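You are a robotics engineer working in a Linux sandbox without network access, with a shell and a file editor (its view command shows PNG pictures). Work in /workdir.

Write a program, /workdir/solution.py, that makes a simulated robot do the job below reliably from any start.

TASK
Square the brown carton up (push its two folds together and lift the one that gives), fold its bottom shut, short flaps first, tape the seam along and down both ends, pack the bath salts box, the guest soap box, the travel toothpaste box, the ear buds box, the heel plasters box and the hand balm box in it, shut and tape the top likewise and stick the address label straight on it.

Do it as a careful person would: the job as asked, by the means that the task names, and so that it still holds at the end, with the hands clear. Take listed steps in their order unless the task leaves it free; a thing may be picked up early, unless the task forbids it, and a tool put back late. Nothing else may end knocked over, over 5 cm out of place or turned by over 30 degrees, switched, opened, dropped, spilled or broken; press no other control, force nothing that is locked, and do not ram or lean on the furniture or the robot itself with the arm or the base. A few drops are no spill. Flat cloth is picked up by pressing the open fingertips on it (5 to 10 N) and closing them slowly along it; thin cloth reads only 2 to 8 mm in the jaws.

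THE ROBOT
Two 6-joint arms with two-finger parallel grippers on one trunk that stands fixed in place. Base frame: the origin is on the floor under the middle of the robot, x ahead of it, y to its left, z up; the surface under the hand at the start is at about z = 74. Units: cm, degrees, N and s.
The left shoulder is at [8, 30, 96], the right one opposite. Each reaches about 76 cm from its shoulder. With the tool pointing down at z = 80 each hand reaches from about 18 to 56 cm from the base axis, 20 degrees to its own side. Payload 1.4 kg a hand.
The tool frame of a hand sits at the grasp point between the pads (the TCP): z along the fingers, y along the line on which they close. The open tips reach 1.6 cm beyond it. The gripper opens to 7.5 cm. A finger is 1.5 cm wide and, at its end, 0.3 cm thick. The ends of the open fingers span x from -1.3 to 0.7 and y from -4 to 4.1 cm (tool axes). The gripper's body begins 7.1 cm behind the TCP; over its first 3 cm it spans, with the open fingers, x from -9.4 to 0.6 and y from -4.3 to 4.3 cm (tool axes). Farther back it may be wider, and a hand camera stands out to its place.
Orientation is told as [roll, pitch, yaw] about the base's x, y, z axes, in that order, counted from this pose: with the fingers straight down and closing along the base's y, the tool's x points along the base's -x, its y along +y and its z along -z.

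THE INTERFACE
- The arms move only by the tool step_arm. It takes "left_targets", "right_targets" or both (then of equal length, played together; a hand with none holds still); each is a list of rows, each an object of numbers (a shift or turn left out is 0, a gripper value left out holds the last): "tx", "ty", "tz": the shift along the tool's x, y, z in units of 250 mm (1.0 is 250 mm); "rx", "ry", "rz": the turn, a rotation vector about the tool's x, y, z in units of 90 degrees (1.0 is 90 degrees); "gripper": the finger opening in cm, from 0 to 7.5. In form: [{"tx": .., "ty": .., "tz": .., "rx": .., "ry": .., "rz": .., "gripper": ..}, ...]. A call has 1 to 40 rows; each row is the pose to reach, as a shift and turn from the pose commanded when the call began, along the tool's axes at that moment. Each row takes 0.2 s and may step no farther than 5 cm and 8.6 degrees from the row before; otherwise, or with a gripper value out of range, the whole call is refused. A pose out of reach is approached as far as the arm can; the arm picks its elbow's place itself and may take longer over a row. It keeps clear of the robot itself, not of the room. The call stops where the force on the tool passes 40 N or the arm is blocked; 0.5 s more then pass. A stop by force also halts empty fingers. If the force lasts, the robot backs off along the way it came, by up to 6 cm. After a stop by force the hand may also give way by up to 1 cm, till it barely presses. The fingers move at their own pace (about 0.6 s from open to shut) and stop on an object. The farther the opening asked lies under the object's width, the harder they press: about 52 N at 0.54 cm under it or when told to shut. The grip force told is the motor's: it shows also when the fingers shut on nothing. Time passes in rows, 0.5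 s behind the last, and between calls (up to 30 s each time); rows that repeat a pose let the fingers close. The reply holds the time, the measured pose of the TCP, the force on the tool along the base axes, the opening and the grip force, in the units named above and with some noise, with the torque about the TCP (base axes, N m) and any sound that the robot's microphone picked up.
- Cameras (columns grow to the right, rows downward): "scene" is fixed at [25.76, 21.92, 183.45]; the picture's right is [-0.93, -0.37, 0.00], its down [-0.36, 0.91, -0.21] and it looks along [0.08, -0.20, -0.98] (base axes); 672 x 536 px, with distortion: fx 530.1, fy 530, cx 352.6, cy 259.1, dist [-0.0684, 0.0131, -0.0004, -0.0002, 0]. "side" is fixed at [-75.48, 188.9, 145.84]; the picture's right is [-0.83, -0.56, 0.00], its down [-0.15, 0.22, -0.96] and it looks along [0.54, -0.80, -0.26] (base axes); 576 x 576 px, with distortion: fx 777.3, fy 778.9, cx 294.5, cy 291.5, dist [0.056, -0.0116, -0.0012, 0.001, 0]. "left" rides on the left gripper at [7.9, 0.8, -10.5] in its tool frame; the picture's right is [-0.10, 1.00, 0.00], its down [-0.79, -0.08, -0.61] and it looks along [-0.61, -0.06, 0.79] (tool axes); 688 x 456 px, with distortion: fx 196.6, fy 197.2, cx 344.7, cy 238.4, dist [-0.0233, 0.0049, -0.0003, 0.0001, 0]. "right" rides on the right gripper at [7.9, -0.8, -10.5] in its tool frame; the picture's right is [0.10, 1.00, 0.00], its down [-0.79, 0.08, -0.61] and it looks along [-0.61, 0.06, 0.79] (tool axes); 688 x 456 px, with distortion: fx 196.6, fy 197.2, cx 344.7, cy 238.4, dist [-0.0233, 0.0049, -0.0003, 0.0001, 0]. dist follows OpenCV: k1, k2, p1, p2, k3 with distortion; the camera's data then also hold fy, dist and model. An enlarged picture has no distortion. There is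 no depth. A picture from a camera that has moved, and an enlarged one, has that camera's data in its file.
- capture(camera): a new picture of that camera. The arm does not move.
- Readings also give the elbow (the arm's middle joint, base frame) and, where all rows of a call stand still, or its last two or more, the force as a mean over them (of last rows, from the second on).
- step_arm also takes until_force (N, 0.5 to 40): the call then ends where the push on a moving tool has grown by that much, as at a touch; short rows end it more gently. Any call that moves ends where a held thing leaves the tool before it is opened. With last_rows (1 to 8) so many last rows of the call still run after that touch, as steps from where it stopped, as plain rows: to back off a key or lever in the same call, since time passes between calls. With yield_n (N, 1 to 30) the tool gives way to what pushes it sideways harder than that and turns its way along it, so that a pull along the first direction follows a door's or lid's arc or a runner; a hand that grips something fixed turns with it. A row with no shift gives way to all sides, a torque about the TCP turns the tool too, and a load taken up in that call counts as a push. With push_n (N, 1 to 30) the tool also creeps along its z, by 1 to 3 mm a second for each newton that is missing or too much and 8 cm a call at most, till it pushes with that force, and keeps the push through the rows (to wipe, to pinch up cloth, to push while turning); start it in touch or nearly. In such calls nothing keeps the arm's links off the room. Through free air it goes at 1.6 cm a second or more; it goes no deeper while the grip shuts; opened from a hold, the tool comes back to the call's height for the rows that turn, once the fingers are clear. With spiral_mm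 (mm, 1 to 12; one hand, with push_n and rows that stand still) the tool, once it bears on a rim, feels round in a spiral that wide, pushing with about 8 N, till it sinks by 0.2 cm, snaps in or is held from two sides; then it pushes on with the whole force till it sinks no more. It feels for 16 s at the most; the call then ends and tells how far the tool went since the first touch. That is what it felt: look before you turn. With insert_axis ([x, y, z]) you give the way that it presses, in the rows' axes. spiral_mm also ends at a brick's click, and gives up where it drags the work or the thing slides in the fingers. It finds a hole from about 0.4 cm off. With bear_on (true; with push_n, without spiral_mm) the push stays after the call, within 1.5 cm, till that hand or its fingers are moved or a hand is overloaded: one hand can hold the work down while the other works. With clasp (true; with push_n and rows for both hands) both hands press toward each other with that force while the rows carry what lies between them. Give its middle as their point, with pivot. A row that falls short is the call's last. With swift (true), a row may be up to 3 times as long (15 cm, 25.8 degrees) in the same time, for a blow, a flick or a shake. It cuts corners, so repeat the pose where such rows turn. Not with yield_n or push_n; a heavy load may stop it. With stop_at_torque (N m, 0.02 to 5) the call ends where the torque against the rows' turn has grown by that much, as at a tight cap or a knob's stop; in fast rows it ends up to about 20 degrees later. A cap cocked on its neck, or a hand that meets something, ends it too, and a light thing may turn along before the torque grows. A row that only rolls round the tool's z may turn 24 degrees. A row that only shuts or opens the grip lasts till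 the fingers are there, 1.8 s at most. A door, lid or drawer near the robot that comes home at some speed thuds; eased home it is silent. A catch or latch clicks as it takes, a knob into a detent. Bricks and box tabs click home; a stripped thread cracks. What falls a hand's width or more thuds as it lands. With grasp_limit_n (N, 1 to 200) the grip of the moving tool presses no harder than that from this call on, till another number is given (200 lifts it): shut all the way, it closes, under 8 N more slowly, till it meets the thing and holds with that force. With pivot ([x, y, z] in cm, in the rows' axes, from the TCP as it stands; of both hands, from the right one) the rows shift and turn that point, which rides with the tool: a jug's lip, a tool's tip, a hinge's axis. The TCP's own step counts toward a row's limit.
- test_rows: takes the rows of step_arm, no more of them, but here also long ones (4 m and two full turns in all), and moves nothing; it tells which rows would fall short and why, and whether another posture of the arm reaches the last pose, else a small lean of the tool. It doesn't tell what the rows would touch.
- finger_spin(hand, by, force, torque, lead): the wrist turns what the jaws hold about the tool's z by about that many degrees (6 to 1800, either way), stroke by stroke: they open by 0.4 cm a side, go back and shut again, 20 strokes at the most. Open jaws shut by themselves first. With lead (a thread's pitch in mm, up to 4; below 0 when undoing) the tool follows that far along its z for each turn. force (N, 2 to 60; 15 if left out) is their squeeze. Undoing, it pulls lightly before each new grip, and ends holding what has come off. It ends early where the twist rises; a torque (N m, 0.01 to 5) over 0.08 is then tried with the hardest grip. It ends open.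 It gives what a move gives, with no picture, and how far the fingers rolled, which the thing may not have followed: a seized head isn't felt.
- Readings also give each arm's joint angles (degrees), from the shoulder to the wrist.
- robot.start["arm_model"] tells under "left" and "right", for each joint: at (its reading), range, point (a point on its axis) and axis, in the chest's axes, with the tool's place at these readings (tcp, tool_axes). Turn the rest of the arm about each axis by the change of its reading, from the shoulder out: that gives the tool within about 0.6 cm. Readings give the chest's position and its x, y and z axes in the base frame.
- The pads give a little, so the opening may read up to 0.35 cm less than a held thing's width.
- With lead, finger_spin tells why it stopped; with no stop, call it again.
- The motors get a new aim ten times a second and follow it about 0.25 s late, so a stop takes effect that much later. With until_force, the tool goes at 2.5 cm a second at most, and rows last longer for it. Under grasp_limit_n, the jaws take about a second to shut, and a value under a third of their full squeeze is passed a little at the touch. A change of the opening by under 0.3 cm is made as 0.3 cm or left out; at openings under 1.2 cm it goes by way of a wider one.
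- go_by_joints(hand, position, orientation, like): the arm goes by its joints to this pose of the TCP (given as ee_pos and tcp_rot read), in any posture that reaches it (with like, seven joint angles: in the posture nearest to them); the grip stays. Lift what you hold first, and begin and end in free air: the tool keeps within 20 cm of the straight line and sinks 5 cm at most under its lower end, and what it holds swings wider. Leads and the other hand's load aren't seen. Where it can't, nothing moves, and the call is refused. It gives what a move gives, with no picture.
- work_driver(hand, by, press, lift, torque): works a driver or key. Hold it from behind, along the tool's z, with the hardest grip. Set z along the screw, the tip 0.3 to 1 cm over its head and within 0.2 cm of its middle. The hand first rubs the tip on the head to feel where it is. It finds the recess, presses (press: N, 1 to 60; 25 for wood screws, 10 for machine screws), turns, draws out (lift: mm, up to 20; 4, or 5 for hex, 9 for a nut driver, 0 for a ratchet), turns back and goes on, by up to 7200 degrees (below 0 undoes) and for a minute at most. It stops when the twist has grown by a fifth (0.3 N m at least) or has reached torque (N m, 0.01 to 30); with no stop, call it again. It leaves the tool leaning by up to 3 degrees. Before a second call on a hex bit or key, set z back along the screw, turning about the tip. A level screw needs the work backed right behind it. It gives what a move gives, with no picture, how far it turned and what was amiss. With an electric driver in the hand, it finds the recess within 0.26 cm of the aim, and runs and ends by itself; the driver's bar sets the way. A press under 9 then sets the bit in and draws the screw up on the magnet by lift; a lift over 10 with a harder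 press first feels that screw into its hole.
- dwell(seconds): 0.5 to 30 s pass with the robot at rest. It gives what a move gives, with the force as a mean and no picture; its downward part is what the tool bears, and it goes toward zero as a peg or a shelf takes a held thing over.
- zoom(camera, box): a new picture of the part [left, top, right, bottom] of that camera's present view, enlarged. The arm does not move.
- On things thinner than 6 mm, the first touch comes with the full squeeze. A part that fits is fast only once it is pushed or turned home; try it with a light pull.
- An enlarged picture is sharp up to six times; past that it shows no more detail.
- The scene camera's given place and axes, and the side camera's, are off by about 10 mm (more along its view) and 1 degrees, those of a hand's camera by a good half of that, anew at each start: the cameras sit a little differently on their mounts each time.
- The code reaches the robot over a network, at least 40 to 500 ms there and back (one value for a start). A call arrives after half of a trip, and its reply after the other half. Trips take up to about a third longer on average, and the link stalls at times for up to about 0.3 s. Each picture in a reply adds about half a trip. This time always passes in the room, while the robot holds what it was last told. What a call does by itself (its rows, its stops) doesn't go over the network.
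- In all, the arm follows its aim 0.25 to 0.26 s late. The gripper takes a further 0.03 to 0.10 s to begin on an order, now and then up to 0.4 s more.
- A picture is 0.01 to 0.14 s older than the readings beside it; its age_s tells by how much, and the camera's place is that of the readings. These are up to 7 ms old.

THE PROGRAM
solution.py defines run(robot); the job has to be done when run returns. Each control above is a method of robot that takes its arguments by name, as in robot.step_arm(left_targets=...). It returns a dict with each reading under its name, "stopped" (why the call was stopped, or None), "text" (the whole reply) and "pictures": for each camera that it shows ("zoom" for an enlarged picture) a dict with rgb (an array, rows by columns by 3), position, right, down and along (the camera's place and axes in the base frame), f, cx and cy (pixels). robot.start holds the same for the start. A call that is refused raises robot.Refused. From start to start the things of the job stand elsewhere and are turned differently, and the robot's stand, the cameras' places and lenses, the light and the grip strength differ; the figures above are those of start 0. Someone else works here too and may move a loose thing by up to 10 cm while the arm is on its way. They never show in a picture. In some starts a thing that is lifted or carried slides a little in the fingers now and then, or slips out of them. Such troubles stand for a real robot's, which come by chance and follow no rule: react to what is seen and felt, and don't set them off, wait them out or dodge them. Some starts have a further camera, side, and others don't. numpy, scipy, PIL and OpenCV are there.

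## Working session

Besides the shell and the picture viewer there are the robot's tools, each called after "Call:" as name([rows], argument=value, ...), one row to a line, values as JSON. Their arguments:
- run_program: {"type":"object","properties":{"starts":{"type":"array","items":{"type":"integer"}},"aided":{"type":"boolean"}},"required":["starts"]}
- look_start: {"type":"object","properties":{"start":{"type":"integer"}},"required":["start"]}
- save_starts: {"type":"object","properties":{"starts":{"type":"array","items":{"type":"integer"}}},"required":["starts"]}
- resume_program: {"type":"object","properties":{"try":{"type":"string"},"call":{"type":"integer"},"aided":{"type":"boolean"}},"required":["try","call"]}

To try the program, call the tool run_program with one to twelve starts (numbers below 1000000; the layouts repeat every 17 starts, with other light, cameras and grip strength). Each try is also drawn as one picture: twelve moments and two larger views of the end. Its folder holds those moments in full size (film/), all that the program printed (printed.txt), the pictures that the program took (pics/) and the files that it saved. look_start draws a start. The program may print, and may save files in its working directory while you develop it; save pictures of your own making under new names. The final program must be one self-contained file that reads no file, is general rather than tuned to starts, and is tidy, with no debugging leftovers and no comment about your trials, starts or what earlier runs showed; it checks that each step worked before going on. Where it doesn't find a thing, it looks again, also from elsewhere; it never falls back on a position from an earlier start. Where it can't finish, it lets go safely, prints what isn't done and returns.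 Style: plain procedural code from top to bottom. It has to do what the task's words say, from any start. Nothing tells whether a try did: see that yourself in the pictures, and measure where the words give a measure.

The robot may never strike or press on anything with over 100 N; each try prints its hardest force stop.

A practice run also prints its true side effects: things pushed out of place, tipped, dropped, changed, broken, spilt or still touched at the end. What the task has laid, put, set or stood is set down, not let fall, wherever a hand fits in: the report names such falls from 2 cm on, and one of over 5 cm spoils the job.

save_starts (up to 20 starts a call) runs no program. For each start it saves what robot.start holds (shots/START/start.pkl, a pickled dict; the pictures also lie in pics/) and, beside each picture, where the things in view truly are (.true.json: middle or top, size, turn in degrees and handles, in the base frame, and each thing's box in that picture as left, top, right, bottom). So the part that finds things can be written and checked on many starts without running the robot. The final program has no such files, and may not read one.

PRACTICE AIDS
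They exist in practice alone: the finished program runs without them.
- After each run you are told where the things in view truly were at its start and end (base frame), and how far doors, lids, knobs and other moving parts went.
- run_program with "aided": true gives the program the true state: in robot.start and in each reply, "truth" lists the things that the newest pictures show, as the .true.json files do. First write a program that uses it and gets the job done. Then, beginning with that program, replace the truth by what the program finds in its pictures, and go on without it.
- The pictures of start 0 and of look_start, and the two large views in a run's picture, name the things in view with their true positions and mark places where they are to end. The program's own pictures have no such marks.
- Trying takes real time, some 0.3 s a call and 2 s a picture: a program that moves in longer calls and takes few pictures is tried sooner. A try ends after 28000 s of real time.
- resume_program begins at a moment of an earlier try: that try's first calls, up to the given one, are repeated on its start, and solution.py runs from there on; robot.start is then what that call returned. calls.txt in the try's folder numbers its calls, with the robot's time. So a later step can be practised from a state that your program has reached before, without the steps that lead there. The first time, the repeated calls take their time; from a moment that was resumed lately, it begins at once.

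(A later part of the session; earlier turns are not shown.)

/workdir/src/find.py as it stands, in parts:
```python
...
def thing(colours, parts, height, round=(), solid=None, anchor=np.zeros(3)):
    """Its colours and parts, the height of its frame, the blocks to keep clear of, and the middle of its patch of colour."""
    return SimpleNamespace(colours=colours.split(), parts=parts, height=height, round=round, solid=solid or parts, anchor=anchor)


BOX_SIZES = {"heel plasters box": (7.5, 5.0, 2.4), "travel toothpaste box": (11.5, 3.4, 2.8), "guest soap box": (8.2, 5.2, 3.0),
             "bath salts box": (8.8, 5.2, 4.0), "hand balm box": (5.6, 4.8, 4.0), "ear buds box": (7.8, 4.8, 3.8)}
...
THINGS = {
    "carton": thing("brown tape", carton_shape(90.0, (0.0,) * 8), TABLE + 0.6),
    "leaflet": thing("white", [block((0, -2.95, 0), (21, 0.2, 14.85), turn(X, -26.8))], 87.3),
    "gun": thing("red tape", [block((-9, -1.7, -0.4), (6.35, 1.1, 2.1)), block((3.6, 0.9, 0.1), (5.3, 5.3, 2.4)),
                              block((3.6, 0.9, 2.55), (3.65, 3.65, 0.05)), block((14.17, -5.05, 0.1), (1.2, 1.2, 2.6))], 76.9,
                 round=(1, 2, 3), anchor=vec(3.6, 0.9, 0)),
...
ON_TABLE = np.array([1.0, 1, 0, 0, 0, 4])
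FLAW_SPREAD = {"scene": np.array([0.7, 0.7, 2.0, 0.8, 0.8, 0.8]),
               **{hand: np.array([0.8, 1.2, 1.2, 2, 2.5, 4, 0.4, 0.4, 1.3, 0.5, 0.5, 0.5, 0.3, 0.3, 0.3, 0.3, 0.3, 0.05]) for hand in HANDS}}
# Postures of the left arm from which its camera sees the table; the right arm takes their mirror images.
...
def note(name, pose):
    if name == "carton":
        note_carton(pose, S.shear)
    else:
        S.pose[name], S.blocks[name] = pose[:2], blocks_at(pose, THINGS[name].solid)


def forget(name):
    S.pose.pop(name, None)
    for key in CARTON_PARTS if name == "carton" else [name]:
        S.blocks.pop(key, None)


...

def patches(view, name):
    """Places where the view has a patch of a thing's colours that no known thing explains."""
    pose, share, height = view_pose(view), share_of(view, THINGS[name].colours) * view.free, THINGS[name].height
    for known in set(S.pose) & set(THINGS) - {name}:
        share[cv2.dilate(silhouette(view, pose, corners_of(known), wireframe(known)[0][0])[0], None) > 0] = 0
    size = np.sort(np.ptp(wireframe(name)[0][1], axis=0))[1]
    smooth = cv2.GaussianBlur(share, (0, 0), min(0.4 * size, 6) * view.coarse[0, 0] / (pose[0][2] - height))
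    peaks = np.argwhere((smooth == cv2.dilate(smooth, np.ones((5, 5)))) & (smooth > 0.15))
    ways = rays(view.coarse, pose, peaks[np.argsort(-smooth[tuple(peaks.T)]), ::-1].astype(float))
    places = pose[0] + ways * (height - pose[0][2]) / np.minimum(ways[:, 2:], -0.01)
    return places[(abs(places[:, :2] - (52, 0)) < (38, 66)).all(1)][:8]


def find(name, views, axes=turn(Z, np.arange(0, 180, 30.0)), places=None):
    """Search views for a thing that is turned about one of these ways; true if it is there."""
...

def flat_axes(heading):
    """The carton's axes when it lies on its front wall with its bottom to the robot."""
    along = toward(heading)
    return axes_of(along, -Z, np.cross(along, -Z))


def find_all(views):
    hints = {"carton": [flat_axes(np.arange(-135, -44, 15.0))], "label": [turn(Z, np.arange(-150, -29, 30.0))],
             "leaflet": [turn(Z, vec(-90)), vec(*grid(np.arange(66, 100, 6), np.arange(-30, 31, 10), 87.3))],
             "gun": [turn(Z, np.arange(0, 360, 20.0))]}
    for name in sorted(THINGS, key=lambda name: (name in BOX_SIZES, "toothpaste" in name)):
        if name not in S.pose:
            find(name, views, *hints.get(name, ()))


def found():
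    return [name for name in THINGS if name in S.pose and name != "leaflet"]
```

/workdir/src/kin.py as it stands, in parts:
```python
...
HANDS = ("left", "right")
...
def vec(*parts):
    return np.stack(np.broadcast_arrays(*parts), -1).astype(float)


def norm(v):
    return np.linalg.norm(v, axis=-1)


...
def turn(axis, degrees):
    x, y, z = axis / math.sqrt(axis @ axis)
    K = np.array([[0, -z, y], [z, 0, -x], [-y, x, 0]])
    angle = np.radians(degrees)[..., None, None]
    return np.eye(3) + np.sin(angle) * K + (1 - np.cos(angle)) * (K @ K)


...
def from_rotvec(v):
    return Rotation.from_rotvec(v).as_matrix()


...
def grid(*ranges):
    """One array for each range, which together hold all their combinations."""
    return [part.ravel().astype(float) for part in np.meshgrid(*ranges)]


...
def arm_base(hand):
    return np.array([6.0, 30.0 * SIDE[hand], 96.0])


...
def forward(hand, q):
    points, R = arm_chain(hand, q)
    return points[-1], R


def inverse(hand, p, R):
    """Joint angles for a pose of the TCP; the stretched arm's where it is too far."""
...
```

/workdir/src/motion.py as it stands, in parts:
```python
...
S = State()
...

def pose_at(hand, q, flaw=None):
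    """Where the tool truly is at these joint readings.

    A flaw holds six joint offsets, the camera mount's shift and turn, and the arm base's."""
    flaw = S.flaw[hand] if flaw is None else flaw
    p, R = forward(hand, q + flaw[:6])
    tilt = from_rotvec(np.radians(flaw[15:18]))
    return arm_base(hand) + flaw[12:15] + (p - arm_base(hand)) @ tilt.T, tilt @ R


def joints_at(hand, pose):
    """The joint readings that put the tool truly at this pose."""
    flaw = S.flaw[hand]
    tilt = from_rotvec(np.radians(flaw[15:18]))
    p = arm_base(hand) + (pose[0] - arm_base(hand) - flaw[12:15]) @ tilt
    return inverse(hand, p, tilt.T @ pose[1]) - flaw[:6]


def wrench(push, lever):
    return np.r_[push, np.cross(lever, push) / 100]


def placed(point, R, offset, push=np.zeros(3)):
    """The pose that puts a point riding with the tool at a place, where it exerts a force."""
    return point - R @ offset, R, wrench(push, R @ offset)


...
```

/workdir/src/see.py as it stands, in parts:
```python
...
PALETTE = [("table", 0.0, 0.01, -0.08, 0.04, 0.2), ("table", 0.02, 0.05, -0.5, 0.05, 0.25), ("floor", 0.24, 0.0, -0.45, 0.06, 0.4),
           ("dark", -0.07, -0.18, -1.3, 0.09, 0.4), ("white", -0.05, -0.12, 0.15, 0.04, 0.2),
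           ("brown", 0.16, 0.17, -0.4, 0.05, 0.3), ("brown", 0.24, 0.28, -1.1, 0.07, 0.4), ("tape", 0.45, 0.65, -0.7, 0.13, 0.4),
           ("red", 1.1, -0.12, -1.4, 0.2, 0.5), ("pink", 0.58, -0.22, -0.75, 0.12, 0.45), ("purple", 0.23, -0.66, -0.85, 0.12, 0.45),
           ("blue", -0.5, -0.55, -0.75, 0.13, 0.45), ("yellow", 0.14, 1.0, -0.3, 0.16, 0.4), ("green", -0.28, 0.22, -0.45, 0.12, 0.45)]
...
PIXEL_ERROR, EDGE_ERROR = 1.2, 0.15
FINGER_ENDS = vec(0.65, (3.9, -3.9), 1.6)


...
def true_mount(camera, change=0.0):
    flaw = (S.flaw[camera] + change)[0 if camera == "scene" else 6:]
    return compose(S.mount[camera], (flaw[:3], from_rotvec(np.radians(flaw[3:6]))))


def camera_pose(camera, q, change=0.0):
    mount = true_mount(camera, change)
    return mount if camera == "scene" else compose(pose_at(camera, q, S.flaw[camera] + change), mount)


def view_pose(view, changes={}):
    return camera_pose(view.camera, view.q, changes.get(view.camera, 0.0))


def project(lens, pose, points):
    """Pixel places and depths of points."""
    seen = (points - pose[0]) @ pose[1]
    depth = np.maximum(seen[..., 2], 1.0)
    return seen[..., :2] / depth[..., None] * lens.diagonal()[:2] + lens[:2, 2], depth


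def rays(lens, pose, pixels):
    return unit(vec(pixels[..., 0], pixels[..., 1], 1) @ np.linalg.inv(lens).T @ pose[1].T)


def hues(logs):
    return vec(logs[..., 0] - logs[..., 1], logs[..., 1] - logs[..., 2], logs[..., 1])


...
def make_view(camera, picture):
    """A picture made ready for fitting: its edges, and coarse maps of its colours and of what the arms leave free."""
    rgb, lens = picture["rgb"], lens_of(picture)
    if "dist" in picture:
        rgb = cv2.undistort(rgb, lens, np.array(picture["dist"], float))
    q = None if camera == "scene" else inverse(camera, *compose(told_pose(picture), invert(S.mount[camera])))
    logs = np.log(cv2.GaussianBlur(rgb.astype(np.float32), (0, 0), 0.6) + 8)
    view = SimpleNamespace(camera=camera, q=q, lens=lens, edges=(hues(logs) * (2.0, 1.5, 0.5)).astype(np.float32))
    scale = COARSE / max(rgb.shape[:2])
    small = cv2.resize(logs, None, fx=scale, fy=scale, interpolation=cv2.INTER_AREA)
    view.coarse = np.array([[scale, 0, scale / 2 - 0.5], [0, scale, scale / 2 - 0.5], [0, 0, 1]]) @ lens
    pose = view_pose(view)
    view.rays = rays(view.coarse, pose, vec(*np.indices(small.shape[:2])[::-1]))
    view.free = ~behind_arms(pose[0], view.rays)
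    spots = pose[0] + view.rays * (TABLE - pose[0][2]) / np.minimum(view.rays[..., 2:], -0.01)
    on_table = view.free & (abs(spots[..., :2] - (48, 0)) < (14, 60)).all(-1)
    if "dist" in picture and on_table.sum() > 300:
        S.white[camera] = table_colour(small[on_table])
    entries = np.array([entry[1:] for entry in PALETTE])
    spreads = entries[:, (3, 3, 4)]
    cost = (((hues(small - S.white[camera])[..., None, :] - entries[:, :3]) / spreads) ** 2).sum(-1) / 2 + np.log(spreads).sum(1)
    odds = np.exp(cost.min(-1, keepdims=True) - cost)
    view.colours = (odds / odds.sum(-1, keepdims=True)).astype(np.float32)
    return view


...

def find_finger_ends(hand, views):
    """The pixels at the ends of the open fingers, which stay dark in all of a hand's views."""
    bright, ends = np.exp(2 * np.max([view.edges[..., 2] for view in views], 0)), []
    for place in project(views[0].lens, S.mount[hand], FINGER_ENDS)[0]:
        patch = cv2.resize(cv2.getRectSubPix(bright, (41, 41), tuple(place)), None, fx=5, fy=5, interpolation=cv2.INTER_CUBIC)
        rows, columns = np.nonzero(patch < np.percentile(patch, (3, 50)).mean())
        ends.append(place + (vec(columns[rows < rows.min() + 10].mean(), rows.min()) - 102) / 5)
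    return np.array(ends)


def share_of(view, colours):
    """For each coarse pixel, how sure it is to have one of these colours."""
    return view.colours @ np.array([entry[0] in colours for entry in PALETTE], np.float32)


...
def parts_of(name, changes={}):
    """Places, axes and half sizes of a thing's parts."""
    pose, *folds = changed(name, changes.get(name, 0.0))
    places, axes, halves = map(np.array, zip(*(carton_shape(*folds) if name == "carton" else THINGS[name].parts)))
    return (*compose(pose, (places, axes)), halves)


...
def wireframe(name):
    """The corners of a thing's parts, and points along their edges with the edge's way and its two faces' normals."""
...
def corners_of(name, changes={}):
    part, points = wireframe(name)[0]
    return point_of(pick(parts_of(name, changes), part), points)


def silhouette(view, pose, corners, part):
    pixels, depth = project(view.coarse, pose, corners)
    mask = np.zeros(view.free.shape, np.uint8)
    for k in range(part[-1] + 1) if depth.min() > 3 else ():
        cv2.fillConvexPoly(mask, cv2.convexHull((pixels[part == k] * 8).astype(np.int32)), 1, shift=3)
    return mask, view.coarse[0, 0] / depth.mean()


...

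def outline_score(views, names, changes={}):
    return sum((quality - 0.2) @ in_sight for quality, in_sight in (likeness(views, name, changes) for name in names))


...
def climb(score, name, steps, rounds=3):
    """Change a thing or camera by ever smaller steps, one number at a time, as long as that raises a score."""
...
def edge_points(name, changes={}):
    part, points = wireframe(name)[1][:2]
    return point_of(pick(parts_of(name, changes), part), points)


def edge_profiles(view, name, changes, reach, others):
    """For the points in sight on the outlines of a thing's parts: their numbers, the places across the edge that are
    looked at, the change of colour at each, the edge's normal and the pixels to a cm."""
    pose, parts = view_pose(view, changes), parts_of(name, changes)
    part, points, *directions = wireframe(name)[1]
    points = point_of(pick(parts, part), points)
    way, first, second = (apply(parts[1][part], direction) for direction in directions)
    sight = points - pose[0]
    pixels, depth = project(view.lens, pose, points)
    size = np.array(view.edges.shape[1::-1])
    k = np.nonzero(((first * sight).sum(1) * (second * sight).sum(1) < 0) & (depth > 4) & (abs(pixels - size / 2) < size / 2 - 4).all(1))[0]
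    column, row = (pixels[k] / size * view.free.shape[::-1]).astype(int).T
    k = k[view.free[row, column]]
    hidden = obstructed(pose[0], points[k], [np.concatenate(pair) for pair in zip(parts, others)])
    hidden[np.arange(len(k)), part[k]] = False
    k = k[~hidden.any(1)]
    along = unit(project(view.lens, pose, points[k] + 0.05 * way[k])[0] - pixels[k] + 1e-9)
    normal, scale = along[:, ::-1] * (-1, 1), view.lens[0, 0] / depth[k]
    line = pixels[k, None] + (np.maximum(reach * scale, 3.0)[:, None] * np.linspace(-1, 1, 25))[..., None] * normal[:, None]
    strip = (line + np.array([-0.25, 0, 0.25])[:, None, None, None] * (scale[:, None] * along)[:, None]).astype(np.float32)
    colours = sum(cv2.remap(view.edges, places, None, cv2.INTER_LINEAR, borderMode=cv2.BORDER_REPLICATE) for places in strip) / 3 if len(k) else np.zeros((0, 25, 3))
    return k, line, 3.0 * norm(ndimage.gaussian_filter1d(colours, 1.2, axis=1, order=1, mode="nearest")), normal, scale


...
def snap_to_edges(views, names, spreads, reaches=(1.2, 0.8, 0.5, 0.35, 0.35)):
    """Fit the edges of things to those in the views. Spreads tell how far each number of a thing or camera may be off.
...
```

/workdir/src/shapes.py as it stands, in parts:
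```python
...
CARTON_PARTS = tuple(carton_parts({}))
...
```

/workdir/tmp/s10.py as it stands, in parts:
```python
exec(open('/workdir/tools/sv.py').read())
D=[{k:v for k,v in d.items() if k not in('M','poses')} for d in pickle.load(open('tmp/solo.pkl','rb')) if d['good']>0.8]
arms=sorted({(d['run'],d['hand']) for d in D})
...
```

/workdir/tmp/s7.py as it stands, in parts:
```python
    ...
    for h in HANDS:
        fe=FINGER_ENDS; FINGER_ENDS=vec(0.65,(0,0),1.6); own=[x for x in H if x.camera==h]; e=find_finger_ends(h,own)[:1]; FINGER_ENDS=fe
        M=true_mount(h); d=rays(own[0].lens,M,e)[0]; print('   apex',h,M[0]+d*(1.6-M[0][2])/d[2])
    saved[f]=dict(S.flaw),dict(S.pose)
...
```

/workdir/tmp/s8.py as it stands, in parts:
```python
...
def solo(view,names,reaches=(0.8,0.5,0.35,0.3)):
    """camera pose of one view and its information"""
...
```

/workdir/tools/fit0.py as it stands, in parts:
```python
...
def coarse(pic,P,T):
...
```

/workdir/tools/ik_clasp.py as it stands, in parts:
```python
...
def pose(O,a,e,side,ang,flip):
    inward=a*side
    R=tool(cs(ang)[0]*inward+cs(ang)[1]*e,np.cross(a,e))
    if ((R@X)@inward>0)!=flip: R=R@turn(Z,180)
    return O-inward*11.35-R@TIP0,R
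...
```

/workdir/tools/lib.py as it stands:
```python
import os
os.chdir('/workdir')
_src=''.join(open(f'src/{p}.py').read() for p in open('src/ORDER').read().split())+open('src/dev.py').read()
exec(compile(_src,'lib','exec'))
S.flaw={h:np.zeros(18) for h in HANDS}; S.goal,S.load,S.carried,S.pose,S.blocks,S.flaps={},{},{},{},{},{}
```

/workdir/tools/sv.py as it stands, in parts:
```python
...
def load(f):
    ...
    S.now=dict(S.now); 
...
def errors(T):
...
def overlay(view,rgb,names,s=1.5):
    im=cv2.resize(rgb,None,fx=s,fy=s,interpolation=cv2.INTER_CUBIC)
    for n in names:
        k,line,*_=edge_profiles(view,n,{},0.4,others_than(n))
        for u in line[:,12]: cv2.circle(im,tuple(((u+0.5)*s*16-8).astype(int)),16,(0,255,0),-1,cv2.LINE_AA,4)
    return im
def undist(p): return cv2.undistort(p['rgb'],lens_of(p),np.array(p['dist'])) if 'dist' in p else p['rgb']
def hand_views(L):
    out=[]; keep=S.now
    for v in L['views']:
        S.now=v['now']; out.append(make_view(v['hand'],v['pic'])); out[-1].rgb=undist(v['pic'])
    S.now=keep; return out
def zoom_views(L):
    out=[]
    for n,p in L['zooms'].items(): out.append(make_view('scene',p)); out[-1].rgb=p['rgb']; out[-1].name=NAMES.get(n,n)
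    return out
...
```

```bash
cd /workdir && python3 - <<'E'
s=open('src/motion.py').read()
s=s.replace('''def pose_at(hand, q, flaw=None):''','''def sag(q):
    """How far the arm's weight bends the joints beyond their readings."""
    upper, fore, last = np.radians(np.moveaxis(np.cumsum(q[..., 1:4], -1), -1, 0))
    swing = np.radians(q[..., 4])
    return vec(0, 0.49 * np.sin(upper) + 0.37 * np.sin(fore - 0.24), 0, 0.64 * np.sin(last), 0.47 * np.cos(last) * np.sin(swing), 0)


def pose_at(hand, q, flaw=None):''')
s=s.replace("p, R = forward(hand, q + flaw[:6])","p, R = forward(hand, q + sag(q) + flaw[:6])")
s=s.replace("""    return inverse(hand, p, tilt.T @ pose[1]) - flaw[:6]
""","""    q = inverse(hand, p, tilt.T @ pose[1]) - flaw[:6]
    return q - sag(q)
""")
open('src/motion.py','w').write(s)
s=open('src/find.py').read()
s=s.replace("[0.8, 1.2, 1.2, 2, 2.5, 4, 0.4, 0.4, 1.3, 0.5, 0.5, 0.5, 0.3, 0.3, 0.3, 0.3, 0.3, 0.05]","[0.4, 0.4, 0.5, 2.2, 1.5, 3.5, 0.4, 0.4, 1.1, 0.4, 0.4, 0.4, 0.8, 0.3, 0.3, 0.2, 1.0, 0]")
open('src/find.py','w').write(s)
E
cat > tmp/s11.py <<'E'
exec(open('/workdir/tools/sv.py').read())
D=[d for d in pickle.load(open('tmp/solo.pkl','rb')) if d['good']>0.85]; S.shear=2.0
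for name in THINGS:
    if name=='leaflet': continue
    part,loc=wireframe(name)[1][:2]; n=len(THINGS[name].parts); A=[];b=[];E=[]
    for d in D:
        if name not in d['M']: continue
        k,f,nr,sc,_=d['M'][name]; S.pose[name]=d['poses'][name]; parts=parts_of(name); P=edge_points(name)[k]
        if not len(k): continue
        mis=lambda P: ((project(d['lens'],d['pose'],P)[0]-f)*nr).sum(1)/sc
        m=mis(P); G=np.array([mis(P+0.01*parts[1][part[k]][:,:,j])-m for j in range(3)]).T/0.01
        a=np.zeros((len(k),n,6)); a[np.arange(len(k)),part[k]]=np.c_[G,G*loc[k]/parts[2][part[k]]*(abs(loc[k]/parts[2][part[k]])>0.98 if not THINGS[name].round else 1)]
        A.append(a.reshape(len(k),-1)); b.append(m); E.append(np.hypot(EDGE_ERROR,PIXEL_ERROR/sc))
    A=np.vstack(A);b=np.concatenate(b);E=np.concatenate(E); x=np.zeros(6*n)
    for _ in range(8):
        w=1/E**2/(1+((b+A@x)/(E/2.5))**2); x=-np.linalg.solve(A.T*w@A+np.eye(6*n)*100,A.T*w@b)
    print(name,len(b),np.median(abs(b)).round(3),np.median(abs(b+A@x)).round(3))
    for i,r in enumerate(x.reshape(-1,6)): print('   ',(['wl','lt','lb','wr','rt','rb','wb','bt','bb','wf','ft','fb'][i] if 0 else i),r,THINGS[name].parts[i][2])
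E
python3 tmp/s11.py; python3 -c "
exec(open('/workdir/tools/lib.py').read()); print(CARTON_PARTS)"
```

```text
carton 28428 0.04 0.033
    0 [-0.05  0.   -0.07  0.05 -0.   -0.07] [7.5  4.7  0.17]
    1 [-0.03  0.   -0.05  0.03 -0.   -0.05] [7.5  4.7  0.17]
    2 [ 0.04 -0.   -0.03  0.04 -0.   -0.03] [11.    5.05  0.17]
    3 [ 0.05 -0.   -0.05  0.05 -0.   -0.05] [11.    5.05  0.17]
    4 [ 0.03  0.04  0.02  0.03  0.04 -0.1 ] [7.2  3.77 0.17]
    5 [-0.03  0.03  0.07  0.02  0.03 -0.09] [7.2  3.77 0.17]
    6 [ 0.01 -0.    0.03 -0.01 -0.    0.03] [7.2  3.77 0.17]
    7 [-0.02  0.01  0.02 -0.02  0.01  0.02] [7.2  3.77 0.17]
    8 [-0.02  0.02  0.03  0.02  0.02 -0.06] [10.7   3.77  0.17]
    9 [ 0.02  0.01  0.03  0.01  0.01 -0.02] [10.7   3.77  0.17]
    10 [ 0.01 -0.   -0.01  0.01 -0.   -0.02] [10.7   3.77  0.17]
    11 [ 0.02 -0.    0.07 -0.03 -0.   -0.02] [10.7   3.77  0.17]
gun 6932 0.144 0.096
    0 [ 0.15 -0.05 -0.07 -0.04 -0.1  -0.1 ] [6.35 1.1  2.1 ]
    1 [-0.06  0.03  0.02 -0.12 -0.05  0.04] [5.3 5.3 2.4]
    2 [-0.05  0.03  0.01 -0.02 -0.04  0.01] [3.65 3.65 0.05]
    3 [-0.11  0.06  0.   -0.1   0.   -0.  ] [1.2 1.2 2.6]
label 4490 0.123 0.069
    0 [-0.    0.01 -0.01  0.01  0.05  0.11] [3.8  5.7  0.02]
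heel plasters box 3397 0.149 0.065
    0 [-0.03 -0.02  0.03 -0.08 -0.05 -0.14] [3.75 2.5  1.2 ]
travel toothpaste box 4658 0.074 0.064
    0 [-0.01  0.01  0.06 -0.05 -0.05 -0.06] [5.75 1.7  1.4 ]
guest soap box 4019 0.143 0.076
    0 [-0.03  0.    0.02 -0.1  -0.07 -0.1 ] [4.1 2.6 1.5]
bath salts box 3770 0.068 0.058
    0 [-0.01  0.01  0.02 -0.04 -0.03 -0.02] [4.4 2.6 2. ]
hand balm box 3064 0.161 0.087
    0 [-0.01  0.01  0.1  -0.06 -0.1  -0.11] [2.8 2.4 2. ]
ear buds box 5250 0.173 0.08
    0 [-0.03 -0.01  0.06 -0.15 -0.08 -0.1 ] [3.9 2.4 1.9]
('walls', ('left', 'top'), ('left', 'bottom'), ('right', 'top'), ('right', 'bottom'), ('back', 'top'), ('back', 'bottom'), ('front', 'top'), ('front', 'bottom'))
```

```bash
cd /workdir && python3 - <<'E'
s=open('src/see.py').read()
a=s.index('def find_finger_ends'); b=s.index('def share_of')
fe=s[a:b]; s=s[:a]+s[b:]
s=s.replace("FINGER_ENDS = vec(0.65, (3.9, -3.9), 1.6)\n","")
open('tools/sv.py','a').write("FINGER_ENDS=vec(0.65,(0,0),1.6)\n"+fe.replace("np.exp(2 * np.max([view.edges[..., 2] for view in views], 0))","np.max([view.rgb[..., 1] for view in views], 0).astype(np.float32)"))
s=s.replace('''    logs = np.log(cv2.GaussianBlur(rgb.astype(np.float32), (0, 0), 0.6) + 8)
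    view = SimpleNamespace(camera=camera, q=q, lens=lens, edges=(hues(logs) * (2.0, 1.5, 0.5)).astype(np.float32))
''','''    view = SimpleNamespace(camera=camera, q=q, lens=lens, rgb=cv2.GaussianBlur(rgb.astype(np.float32), (0, 0), 0.6) + 8)
''')
s=s.replace("small = cv2.resize(logs, None","small = cv2.resize(np.log(view.rgb), None")
s=s.replace("view.edges.shape","view.rgb.shape")
s=s.replace('''    colours = sum(cv2.remap(view.edges, places, None, cv2.INTER_LINEAR, borderMode=cv2.BORDER_REPLICATE) for places in strip) / 3 if len(k) else np.zeros((0, 25, 3))
    return k, line, 3.0 * norm(ndimage.gaussian_filter1d(colours, 1.2, axis=1, order=1, mode="nearest")), normal, scale
''','''    colours = sum(cv2.remap(view.rgb, places, None, cv2.INTER_LINEAR, borderMode=cv2.BORDER_REPLICATE) for places in strip) if len(k) else np.ones((0, 25, 3))
    slope = ndimage.gaussian_filter1d(colours / colours.mean(1, keepdims=True), 1.2, axis=1, order=1, mode="nearest")
    return k, line, norm(hues(slope) * (6.0, 4.5, 1.5)), normal, scale
''')
s=s.replace('''def view_pose(view, changes={}):
    return camera_pose(view.camera, view.q, changes.get(view.camera, 0.0))
''','''def view_pose(view, changes={}):
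    flaw = (S.flaw[view.camera] + changes.get(view.camera, 0.0)).tobytes()
    if view.placed[0] != flaw:
        view.placed = flaw, camera_pose(view.camera, view.q, changes.get(view.camera, 0.0))
    return view.placed[1]
''')
s=s.replace("view = SimpleNamespace(camera=camera, q=q, lens=lens,","view = SimpleNamespace(camera=camera, q=q, placed=[None], lens=lens,")
a=s.index('def silhouette'); b=s.index('def outline_score')
s=s[:a]+'''def silhouette(view, name, corners, changes={}):
    """A coarse mask of a thing, its area with what lies outside the view, and its pixels to a cm."""
    (pixels, depth), part = project(view.coarse, view_pose(view, changes), corners), wireframe(name)[0][0]
    mask, pixels = np.zeros(view.free.shape, np.uint8), (pixels * 8).astype(np.int32)
    for k in range(part[-1] + 1) if depth.min() > 3 else ():
        cv2.fillConvexPoly(mask, cv2.convexHull(pixels[part == k]), 1, shift=3)
    return mask, cv2.contourArea(cv2.convexHull(pixels)) / 64, view.coarse[0, 0] / depth.mean()


def likeness(views, name, changes={}):
    """For each view, how well a thing's colours fill its outline and end there, and how much of the outline is in sight."""
    corners, results = corners_of(name, changes), []
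    for view in views:
        mask, whole, scale = silhouette(view, name, corners, changes)
        width = 2 * max(1, round(min(1.5 * scale, 8))) + 1
        share = share_of(view, THINGS[name].colours)
        inside, ring = share[(mask > 0) & view.free], share[(cv2.dilate(mask, np.ones((width, width), np.uint8)) > mask) & view.free]
        in_sight = min(1.0, len(inside) / (whole + 1)) * min(1.0, whole / 150)
        results.append((inside.mean() - ring.mean(), in_sight) if len(inside) and len(ring) else (0, 0))
    return np.array(results).T


'''+s[b:]
s=s.replace('''    return view.colours @ np.array([entry[0] in colours for entry in PALETTE], np.float32)
''','''    if colours not in view.shares:
        view.shares[colours] = view.colours @ np.array([entry[0] in colours for entry in PALETTE], np.float32)
    return view.shares[colours]
''').replace("placed=[None], lens","placed=[None], shares={}, lens")
open('src/see.py','w').write(s)

s=open('src/find.py').read()
s=s.replace("colours=colours.split()","colours=colours")
a=s.index('def patches'); b=s.index('def flat_axes')
s=s[:a]+'''def patches(views, name):
    """Places where the views have a patch of a thing's colours that no known thing explains."""
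    places, votes = vec(*np.meshgrid(np.arange(10, 92), np.arange(-72, 72)), THINGS[name].height), 0
    for view in views:
        free = view.free.astype(np.float32)
        for known in set(S.pose) & set(THINGS) - {name}:
            free[silhouette(view, known, corners_of(known))[0] > 0] = 0
        pixels, depth = project(view.coarse, view_pose(view), places)
        layers = np.dstack([share_of(view, THINGS[name].colours) * free, free])
        votes = votes + cv2.remap(layers, pixels.astype(np.float32), None, cv2.INTER_LINEAR) * (depth > 5)[..., None]
    smooth = cv2.GaussianBlur(votes[..., 0] / (votes[..., 1] + 0.2), (0, 0), 0.35 * np.sort(np.ptp(wireframe(name)[0][1], axis=0))[1])
    peaks = (smooth == cv2.dilate(smooth, np.ones((5, 5)))) & (smooth > 0.1)
    return places[peaks][np.argsort(-smooth[peaks])[:8]]


def quality_of(views, name):
    quality, in_sight = likeness(views, name)
    return quality @ in_sight / (in_sight.sum() + 0.05)


def find(name, views, axes=turn(Z, np.arange(0, 180, 30.0)), places=None):
    """Search views for a thing that is turned about one of these ways; gives how well it fits, or 0."""
    tries, results = [], []
    for place, R in itertools.product(patches(views, name) if places is None else places, axes):
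        S.pose[name] = place - R @ THINGS[name].anchor, R
        tries.append((outline_score(views, [name]), S.pose[name]))
    for _, S.pose[name] in sorted(tries, key=lambda one: -one[0])[:4]:
        results.append((climb(lambda changes: outline_score(views, [name], changes), name, 2 * ON_TABLE), S.pose[name]))
    if results:
        note(name, max(results, key=lambda one: one[0])[1])
        if quality_of(views, name) > 0.3:
            return quality_of(views, name)
    forget(name)
    return 0


'''+s[b:]
a=s.index('def find_all'); b=s.index('def found')
s=s[:a]+'''def find_all(views):
    """Search views for all things that are not known yet; of the two white boxes, the one that fits better comes first."""
    hints = {"carton": [flat_axes(np.arange(-135, -44, 15.0))], "label": [turn(Z, np.arange(-150, -29, 30.0))],
             "leaflet": [turn(Z, vec(-90)), vec(*grid(np.arange(66, 100, 6), np.arange(-30, 31, 10), 87.3))],
             "gun": [turn(Z, np.arange(0, 360, 20.0))]}
    white = {name: 0 for name in BOX_SIZES if "white" in THINGS[name].colours and name not in S.pose}
    for name in THINGS:
        if name not in S.pose and name not in white:
            find(name, views, *hints.get(name, ()))
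    for name in white:
        white[name] = find(name, views)
        forget(name)
    for name in sorted(white, key=white.get, reverse=True):
        find(name, views)


'''+s[b:]
s+='''

def calibrate(scene_views, hand_views):
    """Fit the flaws of arms and cameras and the places of all things to the views."""
    find_all(scene_views)
    for hand in HANDS:
        own = [view for view in hand_views if view.camera == hand]
        climb(lambda changes: outline_score(own, found(), changes), hand, np.r_[2, 2, 2, 3, 3, 3, np.zeros(12)], 2)
    views = scene_views + hand_views
    snap_to_edges(views, found(), {**FLAW_SPREAD, **{name: 3 * ON_TABLE for name in found()}}, (2.0, 1.6, 1.2, 0.8, 0.5))
    for name in ("leaflet", *BOX_SIZES):
        forget(name)
    find_all(views)
    return snap_to_edges(views, found(), {**FLAW_SPREAD, **{name: 3 * ON_TABLE for name in found()}})
'''
open('src/find.py','w').write(s)
s=open('tools/sv.py').read()
s=s.replace("; out[-1].rgb=undist(v['pic'])","").replace(" out[-1].rgb=p['rgb'];","").replace("im=cv2.resize(rgb,None","im=cv2.resize(np.clip(view.rgb-8,0,255).astype(np.uint8),None")
open('tools/sv.py','w').write(s)
E
cat > tmp/s4.py <<'E'
exec(open('/workdir/tools/sv.py').read())
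for f in sorted(glob.glob('runs/077_start'+sys.argv[1]+'/survey.pkl')):
    L=load(f); t=time.time(); v=make_view('scene',L['scene']); Zs=zoom_views(L) if len(sys.argv)>2 else []; H=hand_views(L)
    q=calibrate([v]+Zs,H)
    print(f[9:17],round(time.time()-t),errors(L['truth'])); print('   ',' '.join(f"{k[:5]} {x:.2f}/{quality_of([v]+H,k):.2f}" for k,x in q.items()), S.pose.get('leaflet',[0])[0])
    for h in HANDS:
        own=[x for x in H if x.camera==h]; e=find_finger_ends(h,own)[:1]; M=true_mount(h); d=rays(own[0].lens,M,e)[0]; print('  ',S.flaw[h],(M[0]+d*(1.6-M[0][2])/d[2])[:2])
E
python3 tmp/s4.py '*' 2>&1 | sed 's/  */ /g'
```

```text
start0/s 10 bath 0.6,-0.0,-0 | carto 0.6,-0.1,0 | ear b 0.6,-0.0,-0 | guest 0.6,0.1,-0 | gun 0.7,-0.1,-1 | hand 0.5,-0.1,1 | heel 4.0,-75.7,-19 | label 0.6,0.1,1 | trave 14.0,-21.9,-63
 carto 0.95/0.88 gun 0.78/0.54 label 0.92/0.85 heel 0.48/0.45 trave 0.77/0.48 guest 0.92/0.66 bath 0.81/0.53 hand 0.95/0.60 ear b 0.91/0.62 [83. -6.5 87.3]
 [-0.21 0.42 0.01 0.12 -0.91 1.18 0.07 0.46 0.49 -0.24 -0.02 -0.01 0.66 -0.31 -0.37 -0.18 -1.34 0. ] [0.37 0. ]
 [-0.01 0.11 -0.21 -1.32 0.69 -2.15 0.5 0.21 0.33 0.01 0.29 0.05 -0.08 0.26 -0.15 -0.02 -0.85 0. ] [0.51 0.03]
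start10/ 10 bath 43.0,-23.3,-39 | carto -0.7,0.1,1 | ear b -0.7,0.1,-0 | guest -0.9,0.4,1 | gun -0.5,0.0,1 | hand -0.8,0.5,85 | heel -1.0,0.3,-1 | label -0.8,0.4,0 | leafl 0.7,0.3,0 | trave 15.0,-17.8,-52
 carto 0.90/0.88 gun 0.71/0.45 label 0.89/0.76 heel 0.84/0.73 trave 0.66/0.48 guest 0.83/0.63 bath 0.34/0.43 hand 0.63/0.64 ear b 0.89/0.57 [72.5 -1. 87.3]
 [-0.05 0.43 0.12 5.14 0.26 -0.05 -0.17 -0.26 -0.32 -0.51 0.07 0.1 1.41 0.13 -0.56 0.13 -1.13 0. ] [0.4 0. ]
 [ 0.38 -0.34 0.04 -0.59 0.03 -2.84 -0.68 0.32 -1.33 0.42 -0.07 0.09 -0.84 -0.11 -0.51 0.24 -1.06 0. ] [0.43 0.09]
start12/ 10 bath 0.5,0.1,-0 | carto 0.5,-0.0,0 | ear b 0.6,-0.0,1 | guest 0.5,0.1,0 | gun 0.6,-0.1,-0 | hand 0.7,-0.1,0 | heel 0.5,0.0,0 | label 0.5,0.2,1 | trave 12.7,-8.1,76
 carto 0.89/0.89 gun 0.78/0.47 label 0.89/0.83 heel 0.92/0.68 trave 0.38/0.37 guest 0.84/0.40 bath 0.83/0.56 hand 0.92/0.64 ear b 0.90/0.48 [89. 0. 87.3]
 [-0.16 -0.14 -0.36 -2.9 -1.2 -1.9 -0.17 -0.1 -0.32 0.56 -0.13 -0.09 -0.71 0.02 -0.02 -0.14 -0.39 0. ] [0.52 0.01]
 [-0.03 0.04 -0.01 -0.36 -0.2 1.44 0.35 0.43 1.09 0.03 0.18 0.07 0.48 -0.12 -0.28 -0. -1.07 0. ] [0.46 0.11]
start14/ 10 bath -0.3,-0.1,1 | carto -0.4,-0.3,0 | ear b -0.3,-0.4,1 | guest -0.2,-0.3,1 | gun -0.4,-0.1,-1 | hand -0.3,-0.4,0 | heel -0.3,-0.3,-0 | label -0.5,-0.3,0 | trave 8.0,-11.0,-10
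 carto 0.90/0.88 gun 0.80/0.45 label 0.95/0.84 heel 0.86/0.72 trave 0.43/0.42 guest 0.86/0.66 bath 0.85/0.48 hand 0.92/0.65 ear b 0.91/0.42 [87. -5.5 87.3]
 [ 0.16 0.18 -0.22 -0.3 0.69 -2.34 0.27 0.62 -0.15 0.16 -0.21 -0.27 -0.49 0.04 -0.4 -0.12 -1. 0. ] [ 0.33 -0.08]
 [-0.18 -0.09 -0.1 1.97 -0.37 -2.47 0.63 0.05 0.39 0.2 0.29 0.01 0.37 -0.12 -0.54 -0.07 -1. 0. ] [ 0.5 -0.12]
start4/s 11 bath 43.5,-35.5,23 | carto 1.2,0.0,-0 | ear b 1.2,-0.1,-1 | guest 1.1,0.2,-1 | gun 1.1,0.1,-2 | hand 1.1,-0.1,1 | heel 1.2,0.0,0 | label 1.3,0.1,0 | trave 1.3,0.1,-0
 carto 0.95/0.86 gun 0.83/0.35 label 0.88/0.64 heel 0.95/0.75 trave 0.91/0.57 guest 0.91/0.68 bath 0.39/0.45 hand 0.93/0.66 ear b 0.92/0.58 0
 [ 0.37 0.2 0.17 0.1 1.32 1.51 -0.15 0.16 -1.26 0.57 0.04 0.1 1.27 -0.01 -0.28 0.01 -1.16 0. ] [0.34 0.07]
 [ 0.05 -0.62 0.7 -4.87 0.51 -0.12 -0.57 -0.24 -1.66 -0.55 0.29 0.39 -0.81 0.01 0.05 -0.04 -0.68 0. ] [0.42 0.03]
start5/s 11 bath 0.1,0.4,1 | carto 0.2,0.3,0 | ear b 0.4,0.2,1 | guest 0.2,0.3,0 | gun 0.6,0.4,-0 | hand 0.5,0.2,0 | heel 0.0,0.5,1 | label 0.2,0.4,1 | trave 11.4,-13.4,7
 carto 0.91/0.90 gun 0.82/0.46 label 0.96/0.85 heel 0.83/0.73 trave 0.36/0.44 guest 0.94/0.70 bath 0.90/0.58 hand 0.88/0.67 ear b 0.86/0.68 [ 89. -10.5 87.3]
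 [-0.11 0.15 -0.01 -0.57 -1.65 -0.2 -0.35 -0.13 -1.77 0.05 0.05 0.13 -0.09 -0.1 -0.23 -0.14 -0.93 0. ] [ 0.31 -0.08]
 [ 0.23 0.53 -0.11 -2.21 0.42 -0.04 -0.08 0.67 0.38 -0.6 -0.1 -0.06 -0.49 0.12 -0.14 0.28 -1.38 0. ] [ 0.39 -0.14]
```

```bash
cd /workdir && cat >> tmp/s10.py <<'E'
for k in (12,13,14,15,16):
    A=np.c_[X0[:,:6],np.ones(len(X0))]; c=np.linalg.solve(A.T@A+np.diag([0.3]*6+[0]),A.T@X0[:,k]); print(k,c,(A@c-X0[:,k]).std().round(2),X0[:,k].std().round(2))
E
sed -i 's/^for d in D:\n    h=d/XX/' tmp/s10.py; sed -i "s/^D=\[{k:v/sag=lambda q:0\nD=[{k:v/" tmp/s10.py; python3 tmp/s10.py | tail -5
```

```text
12 [-0.16  0.05  0.43  0.43  0.01  0.01 -0.  ] 0.11 0.65
13 [-0.13  0.14 -0.03 -0.02  0.15 -0.06  0.  ] 0.09 0.22
14 [-0.49  0.13  0.35 -0.04  0.12 -0.02 -0.24] 0.17 0.24
15 [ 0.13 -0.01  0.1  -0.01  0.01 -0.   -0.12] 0.1 0.13
16 [-0.64 -0.58  0.1   0.06  0.09 -0.03 -0.87] 0.27 0.39
```

```bash
cd /workdir && python3 - <<'E'
s=open('src/motion.py').read()
a=s.index('def pose_at'); b=s.index('def wrench')
s=s[:a]+'''def true_base(hand, flaw):
    """A flaw holds six joint offsets, the camera mount's shift and turn, and the arm base's; the base's told place
    makes up for most of what the offsets would shift a hand that points down."""
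    return arm_base(hand) + flaw[12:15] + 0.43 * (flaw[2] + flaw[3]) * X, from_rotvec(np.radians(flaw[15:18] - 0.9 * Y))


def pose_at(hand, q, flaw=None):
    """Where the tool truly is at these joint readings."""
    flaw = S.flaw[hand] if flaw is None else flaw
    (p, R), (base, tilt) = forward(hand, q + sag(q) + flaw[:6]), true_base(hand, flaw)
    return base + (p - arm_base(hand)) @ tilt.T, tilt @ R


def joints_at(hand, pose):
    """The joint readings that put the tool truly at this pose."""
    base, tilt = true_base(hand, S.flaw[hand])
    q = inverse(hand, arm_base(hand) + (pose[0] - base) @ tilt, tilt.T @ pose[1]) - S.flaw[hand][:6]
    return q - sag(q)


'''+s[b:]
open('src/motion.py','w').write(s)
s=open('src/find.py').read()
s=s.replace("0.4, 0.4, 0.4, 0.8, 0.3, 0.3, 0.2, 1.0, 0]","0.4, 0.4, 0.4, 0.2, 0.25, 0.3, 0.2, 0.4, 0]")
s=s.replace('''def patches(views, name):
    """Places where the views have a patch of a thing's colours that no known thing explains."""
''','''def without_others(view, name):
    """A view with all known things but one left out."""
    taken = sum((silhouette(view, known, corners_of(known))[0] for known in THINGS if known in S.pose and known != name), np.uint8(~view.free))
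    return SimpleNamespace(**{**vars(view), "free": view.free & (cv2.dilate(taken, np.ones((2, 2))) == 0)})


def patches(views, name):
    """Places where the views have a patch of a thing's colours."""
''')
s=s.replace('''        free = view.free.astype(np.float32)
        for known in set(S.pose) & set(THINGS) - {name}:
            free[silhouette(view, known, corners_of(known))[0] > 0] = 0
''','')
s=s.replace("layers = np.dstack([share_of(view, THINGS[name].colours) * free, free])","layers = np.dstack([share_of(view, THINGS[name].colours) * view.free, view.free])")
s=s.replace("    tries, results = [], []\n","    views, tries, results = [without_others(view, name) for view in views], [], []\n")
s=s.replace('''    for name in ("leaflet", *BOX_SIZES):
        forget(name)
    find_all(views)
''','''    for name in ("leaflet", *BOX_SIZES):
        forget(name)
    find("leaflet", scene_views, *HINTS["leaflet"])
    find_all(views)
''')
a=s.index('    hints = {'); b=s.index('    white = {')
s=s[:a]+s[b:]
s=s.replace("*hints.get","*HINTS.get")
s=s.replace('''def find_all(views):''','''HINTS = {"carton": [flat_axes(np.arange(-135, -44, 15.0))], "label": [turn(Z, np.arange(-150, -29, 30.0))],
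         "leaflet": [turn(Z, vec(-90)), vec(*grid(np.arange(66, 100, 6), np.arange(-30, 31, 10), 87.3))],
         "gun": [turn(Z, np.arange(0, 360, 20.0))]}


def find_all(views):''')
s=s.replace(''' if name in S.pose and name != "leaflet"]''',''' if name in S.pose]''')
open('src/find.py','w').write(s)
E
sed -i 's/; print(.  .,S.flaw\[h\],/; print("  ",S.flaw[h].round(1),/' tmp/s4.py;  python3 tmp/s4.py '*' 2>&1 | sed 's/  */ /g'
```

```text
start0/s 9 bath 0.1,0.1,-0 | carto 0.2,-0.0,0 | ear b 0.1,0.0,0 | guest 0.1,0.1,-0 | gun 0.2,-0.1,0 | hand -0.0,-0.1,1 | heel 0.1,0.2,0 | label 0.2,0.2,1 | trave 0.2,0.0,0
 carto 0.95/0.88 leafl 0.90/0.47 gun 0.75/0.55 label 0.93/0.86 heel 0.88/0.65 trave 0.81/0.47 guest 0.93/0.66 bath 0.83/0.53 hand 0.94/0.59 ear b 0.92/0.62 [81.56 -6.24 87.3 ]
 [-0.2 0.5 -0.1 0.1 -0.9 1.2 0.1 0.4 0.5 -0.3 0. 0. 0.1 -0.3 -0.4 -0.2 -0.5 0. ] [ 0.39 -0. ]
 [-0. -0.1 -0.2 -1.3 0.7 -2.1 0.5 0.3 0.4 0.1 0.2 0. 0. 0.3 -0.2 -0. 0. 0. ] [0.48 0.05]
start10/ 10 bath 44.0,-23.4,-40 | carto 0.1,0.0,0 | ear b 0.2,-0.1,-0 | guest 0.1,0.3,0 | gun 0.1,-0.1,1 | hand -0.1,0.2,85 | heel -0.1,0.3,-1 | label 0.2,0.2,0 | leafl 0.8,0.1,0 | trave 0.2,0.1,0
 carto 0.90/0.88 leafl 0.77/0.44 gun 0.69/0.45 label 0.85/0.76 heel 0.82/0.74 trave 0.71/0.51 guest 0.84/0.63 bath 0.30/0.43 hand 0.62/0.65 ear b 0.89/0.57 [72.58 -1.25 87.3 ]
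 [-0.2 0.6 -0. 5.2 0.3 0. -0.2 -0.3 -0.3 -0.5 0.1 0.1 0. 0.1 -0.6 0.1 -0.4 0. ] [ 0.38 -0. ]
 [ 0.1 -0.4 0.1 -0.6 0.1 -2.9 -0.8 0.3 -1.4 0.5 -0. 0.2 0.1 -0.1 -0.6 0.3 -0.4 0. ] [0.44 0.04]
start12/ 10 bath -0.2,0.2,-0 | carto -0.2,0.0,0 | ear b 0.0,0.1,0 | guest -0.1,0.3,0 | gun 0.0,-0.0,0 | hand 0.2,-0.0,-85 | heel -0.1,0.1,0 | label -0.1,0.3,2 | trave 0.1,0.3,1
 carto 0.90/0.89 leafl 0.84/0.41 gun 0.76/0.47 label 0.90/0.84 heel 0.92/0.68 trave 0.84/0.43 guest 0.87/0.40 bath 0.82/0.56 hand 0.71/0.65 ear b 0.90/0.47 [88.51 0.17 87.3 ]
 [-0.1 -0.1 -0.4 -2.9 -1.2 -1.9 -0.2 -0.1 -0.3 0.5 -0.1 -0.1 0. 0. -0.1 -0.1 0.4 0. ] [0.55 0.01]
 [ 0. 0.1 -0.1 -0.3 -0.2 1.4 0.3 0.4 1.1 -0. 0.2 0.1 0. -0.1 -0.3 0.1 -0.1 0. ] [0.48 0.11]
start14/ 10 bath 0.1,-0.0,1 | carto 0.0,-0.2,0 | ear b 0.2,-0.2,1 | guest 0.1,-0.2,1 | gun 0.1,-0.0,-1 | hand 0.1,-0.3,0 | heel 0.0,-0.2,0 | label -0.0,-0.2,0 | trave 8.5,-10.9,-14
 carto 0.90/0.85 leafl 0.71/0.38 gun 0.79/0.38 label 0.95/0.43 heel 0.85/0.72 trave 0.66/0.39 guest 0.85/0.66 bath 0.84/0.48 hand 0.91/0.64 ear b 0.92/0.44 [87.45 -5.44 87.3 ]
 [ 0.3 0.1 -0.2 -0.2 0.7 -2.4 0.3 0.6 -0.1 0.1 -0.2 -0.3 0. 0.1 -0.5 -0.1 -0.2 0. ] [ 0.34 -0.07]
 [-0.1 -0. -0.1 1.9 -0.3 -2.5 0.6 0.1 0.4 0.2 0.3 0. -0. -0.1 -0.5 -0. -0.1 0. ] [ 0.48 -0.12]
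start4/s 10 bath 42.6,-35.3,28 | carto 0.2,0.0,-0 | ear b 0.2,-0.1,-1 | guest 0.1,0.2,-0 | gun 0.1,0.1,-2 | hand 0.1,-0.1,1 | heel 0.2,0.0,0 | label 0.3,0.2,0 | trave 0.3,0.1,-0
 carto 0.95/0.86 leafl 0.48/0.15 gun 0.83/0.35 label 0.88/0.64 heel 0.96/0.75 trave 0.91/0.57 guest 0.91/0.68 bath 0.00/0.44 hand 0.92/0.66 ear b 0.93/0.58 [86.91 -1.57 87.3 ]
 [ 0.4 0.2 0.2 0.1 1.3 1.5 -0.2 0.2 -1.3 0.6 0. 0.1 0.1 -0. -0.3 0. -0.4 0. ] [0.33 0.07]
 [ 0.1 -0.7 0.7 -4.8 0.5 -0.1 -0.6 -0.2 -1.7 -0.5 0.3 0.4 -0. 0. 0. -0. 0.2 0. ] [0.41 0.02]
start5/s 10 bath -0.1,0.3,1 | carto -0.1,0.1,-0 | ear b 0.1,-0.0,0 | guest -0.0,0.2,-0 | gun 0.2,0.2,-1 | hand 0.1,0.1,-0 | heel -0.1,0.4,0 | label 0.0,0.2,0 | trave 12.2,-13.5,23
 carto 0.91/0.90 leafl 0.89/0.43 gun 0.81/0.46 label 0.96/0.85 heel 0.84/0.73 trave 0.36/0.36 guest 0.94/0.70 bath 0.90/0.58 hand 0.89/0.67 ear b 0.87/0.68 [ 88.54 -10.72 87.3 ]
 [-0.3 0.2 -0. -0.6 -1.6 -0.2 -0.3 -0.1 -1.8 0. 0.1 0.1 -0.1 -0.1 -0.3 -0.1 -0.1 0. ] [ 0.33 -0.08]
 [ 0. 0.6 -0.1 -2.3 0.5 -0. -0.1 0.7 0.4 -0.6 -0.1 -0.1 0.1 0.1 -0.2 0.3 -0.5 0. ] [ 0.39 -0.14]
```

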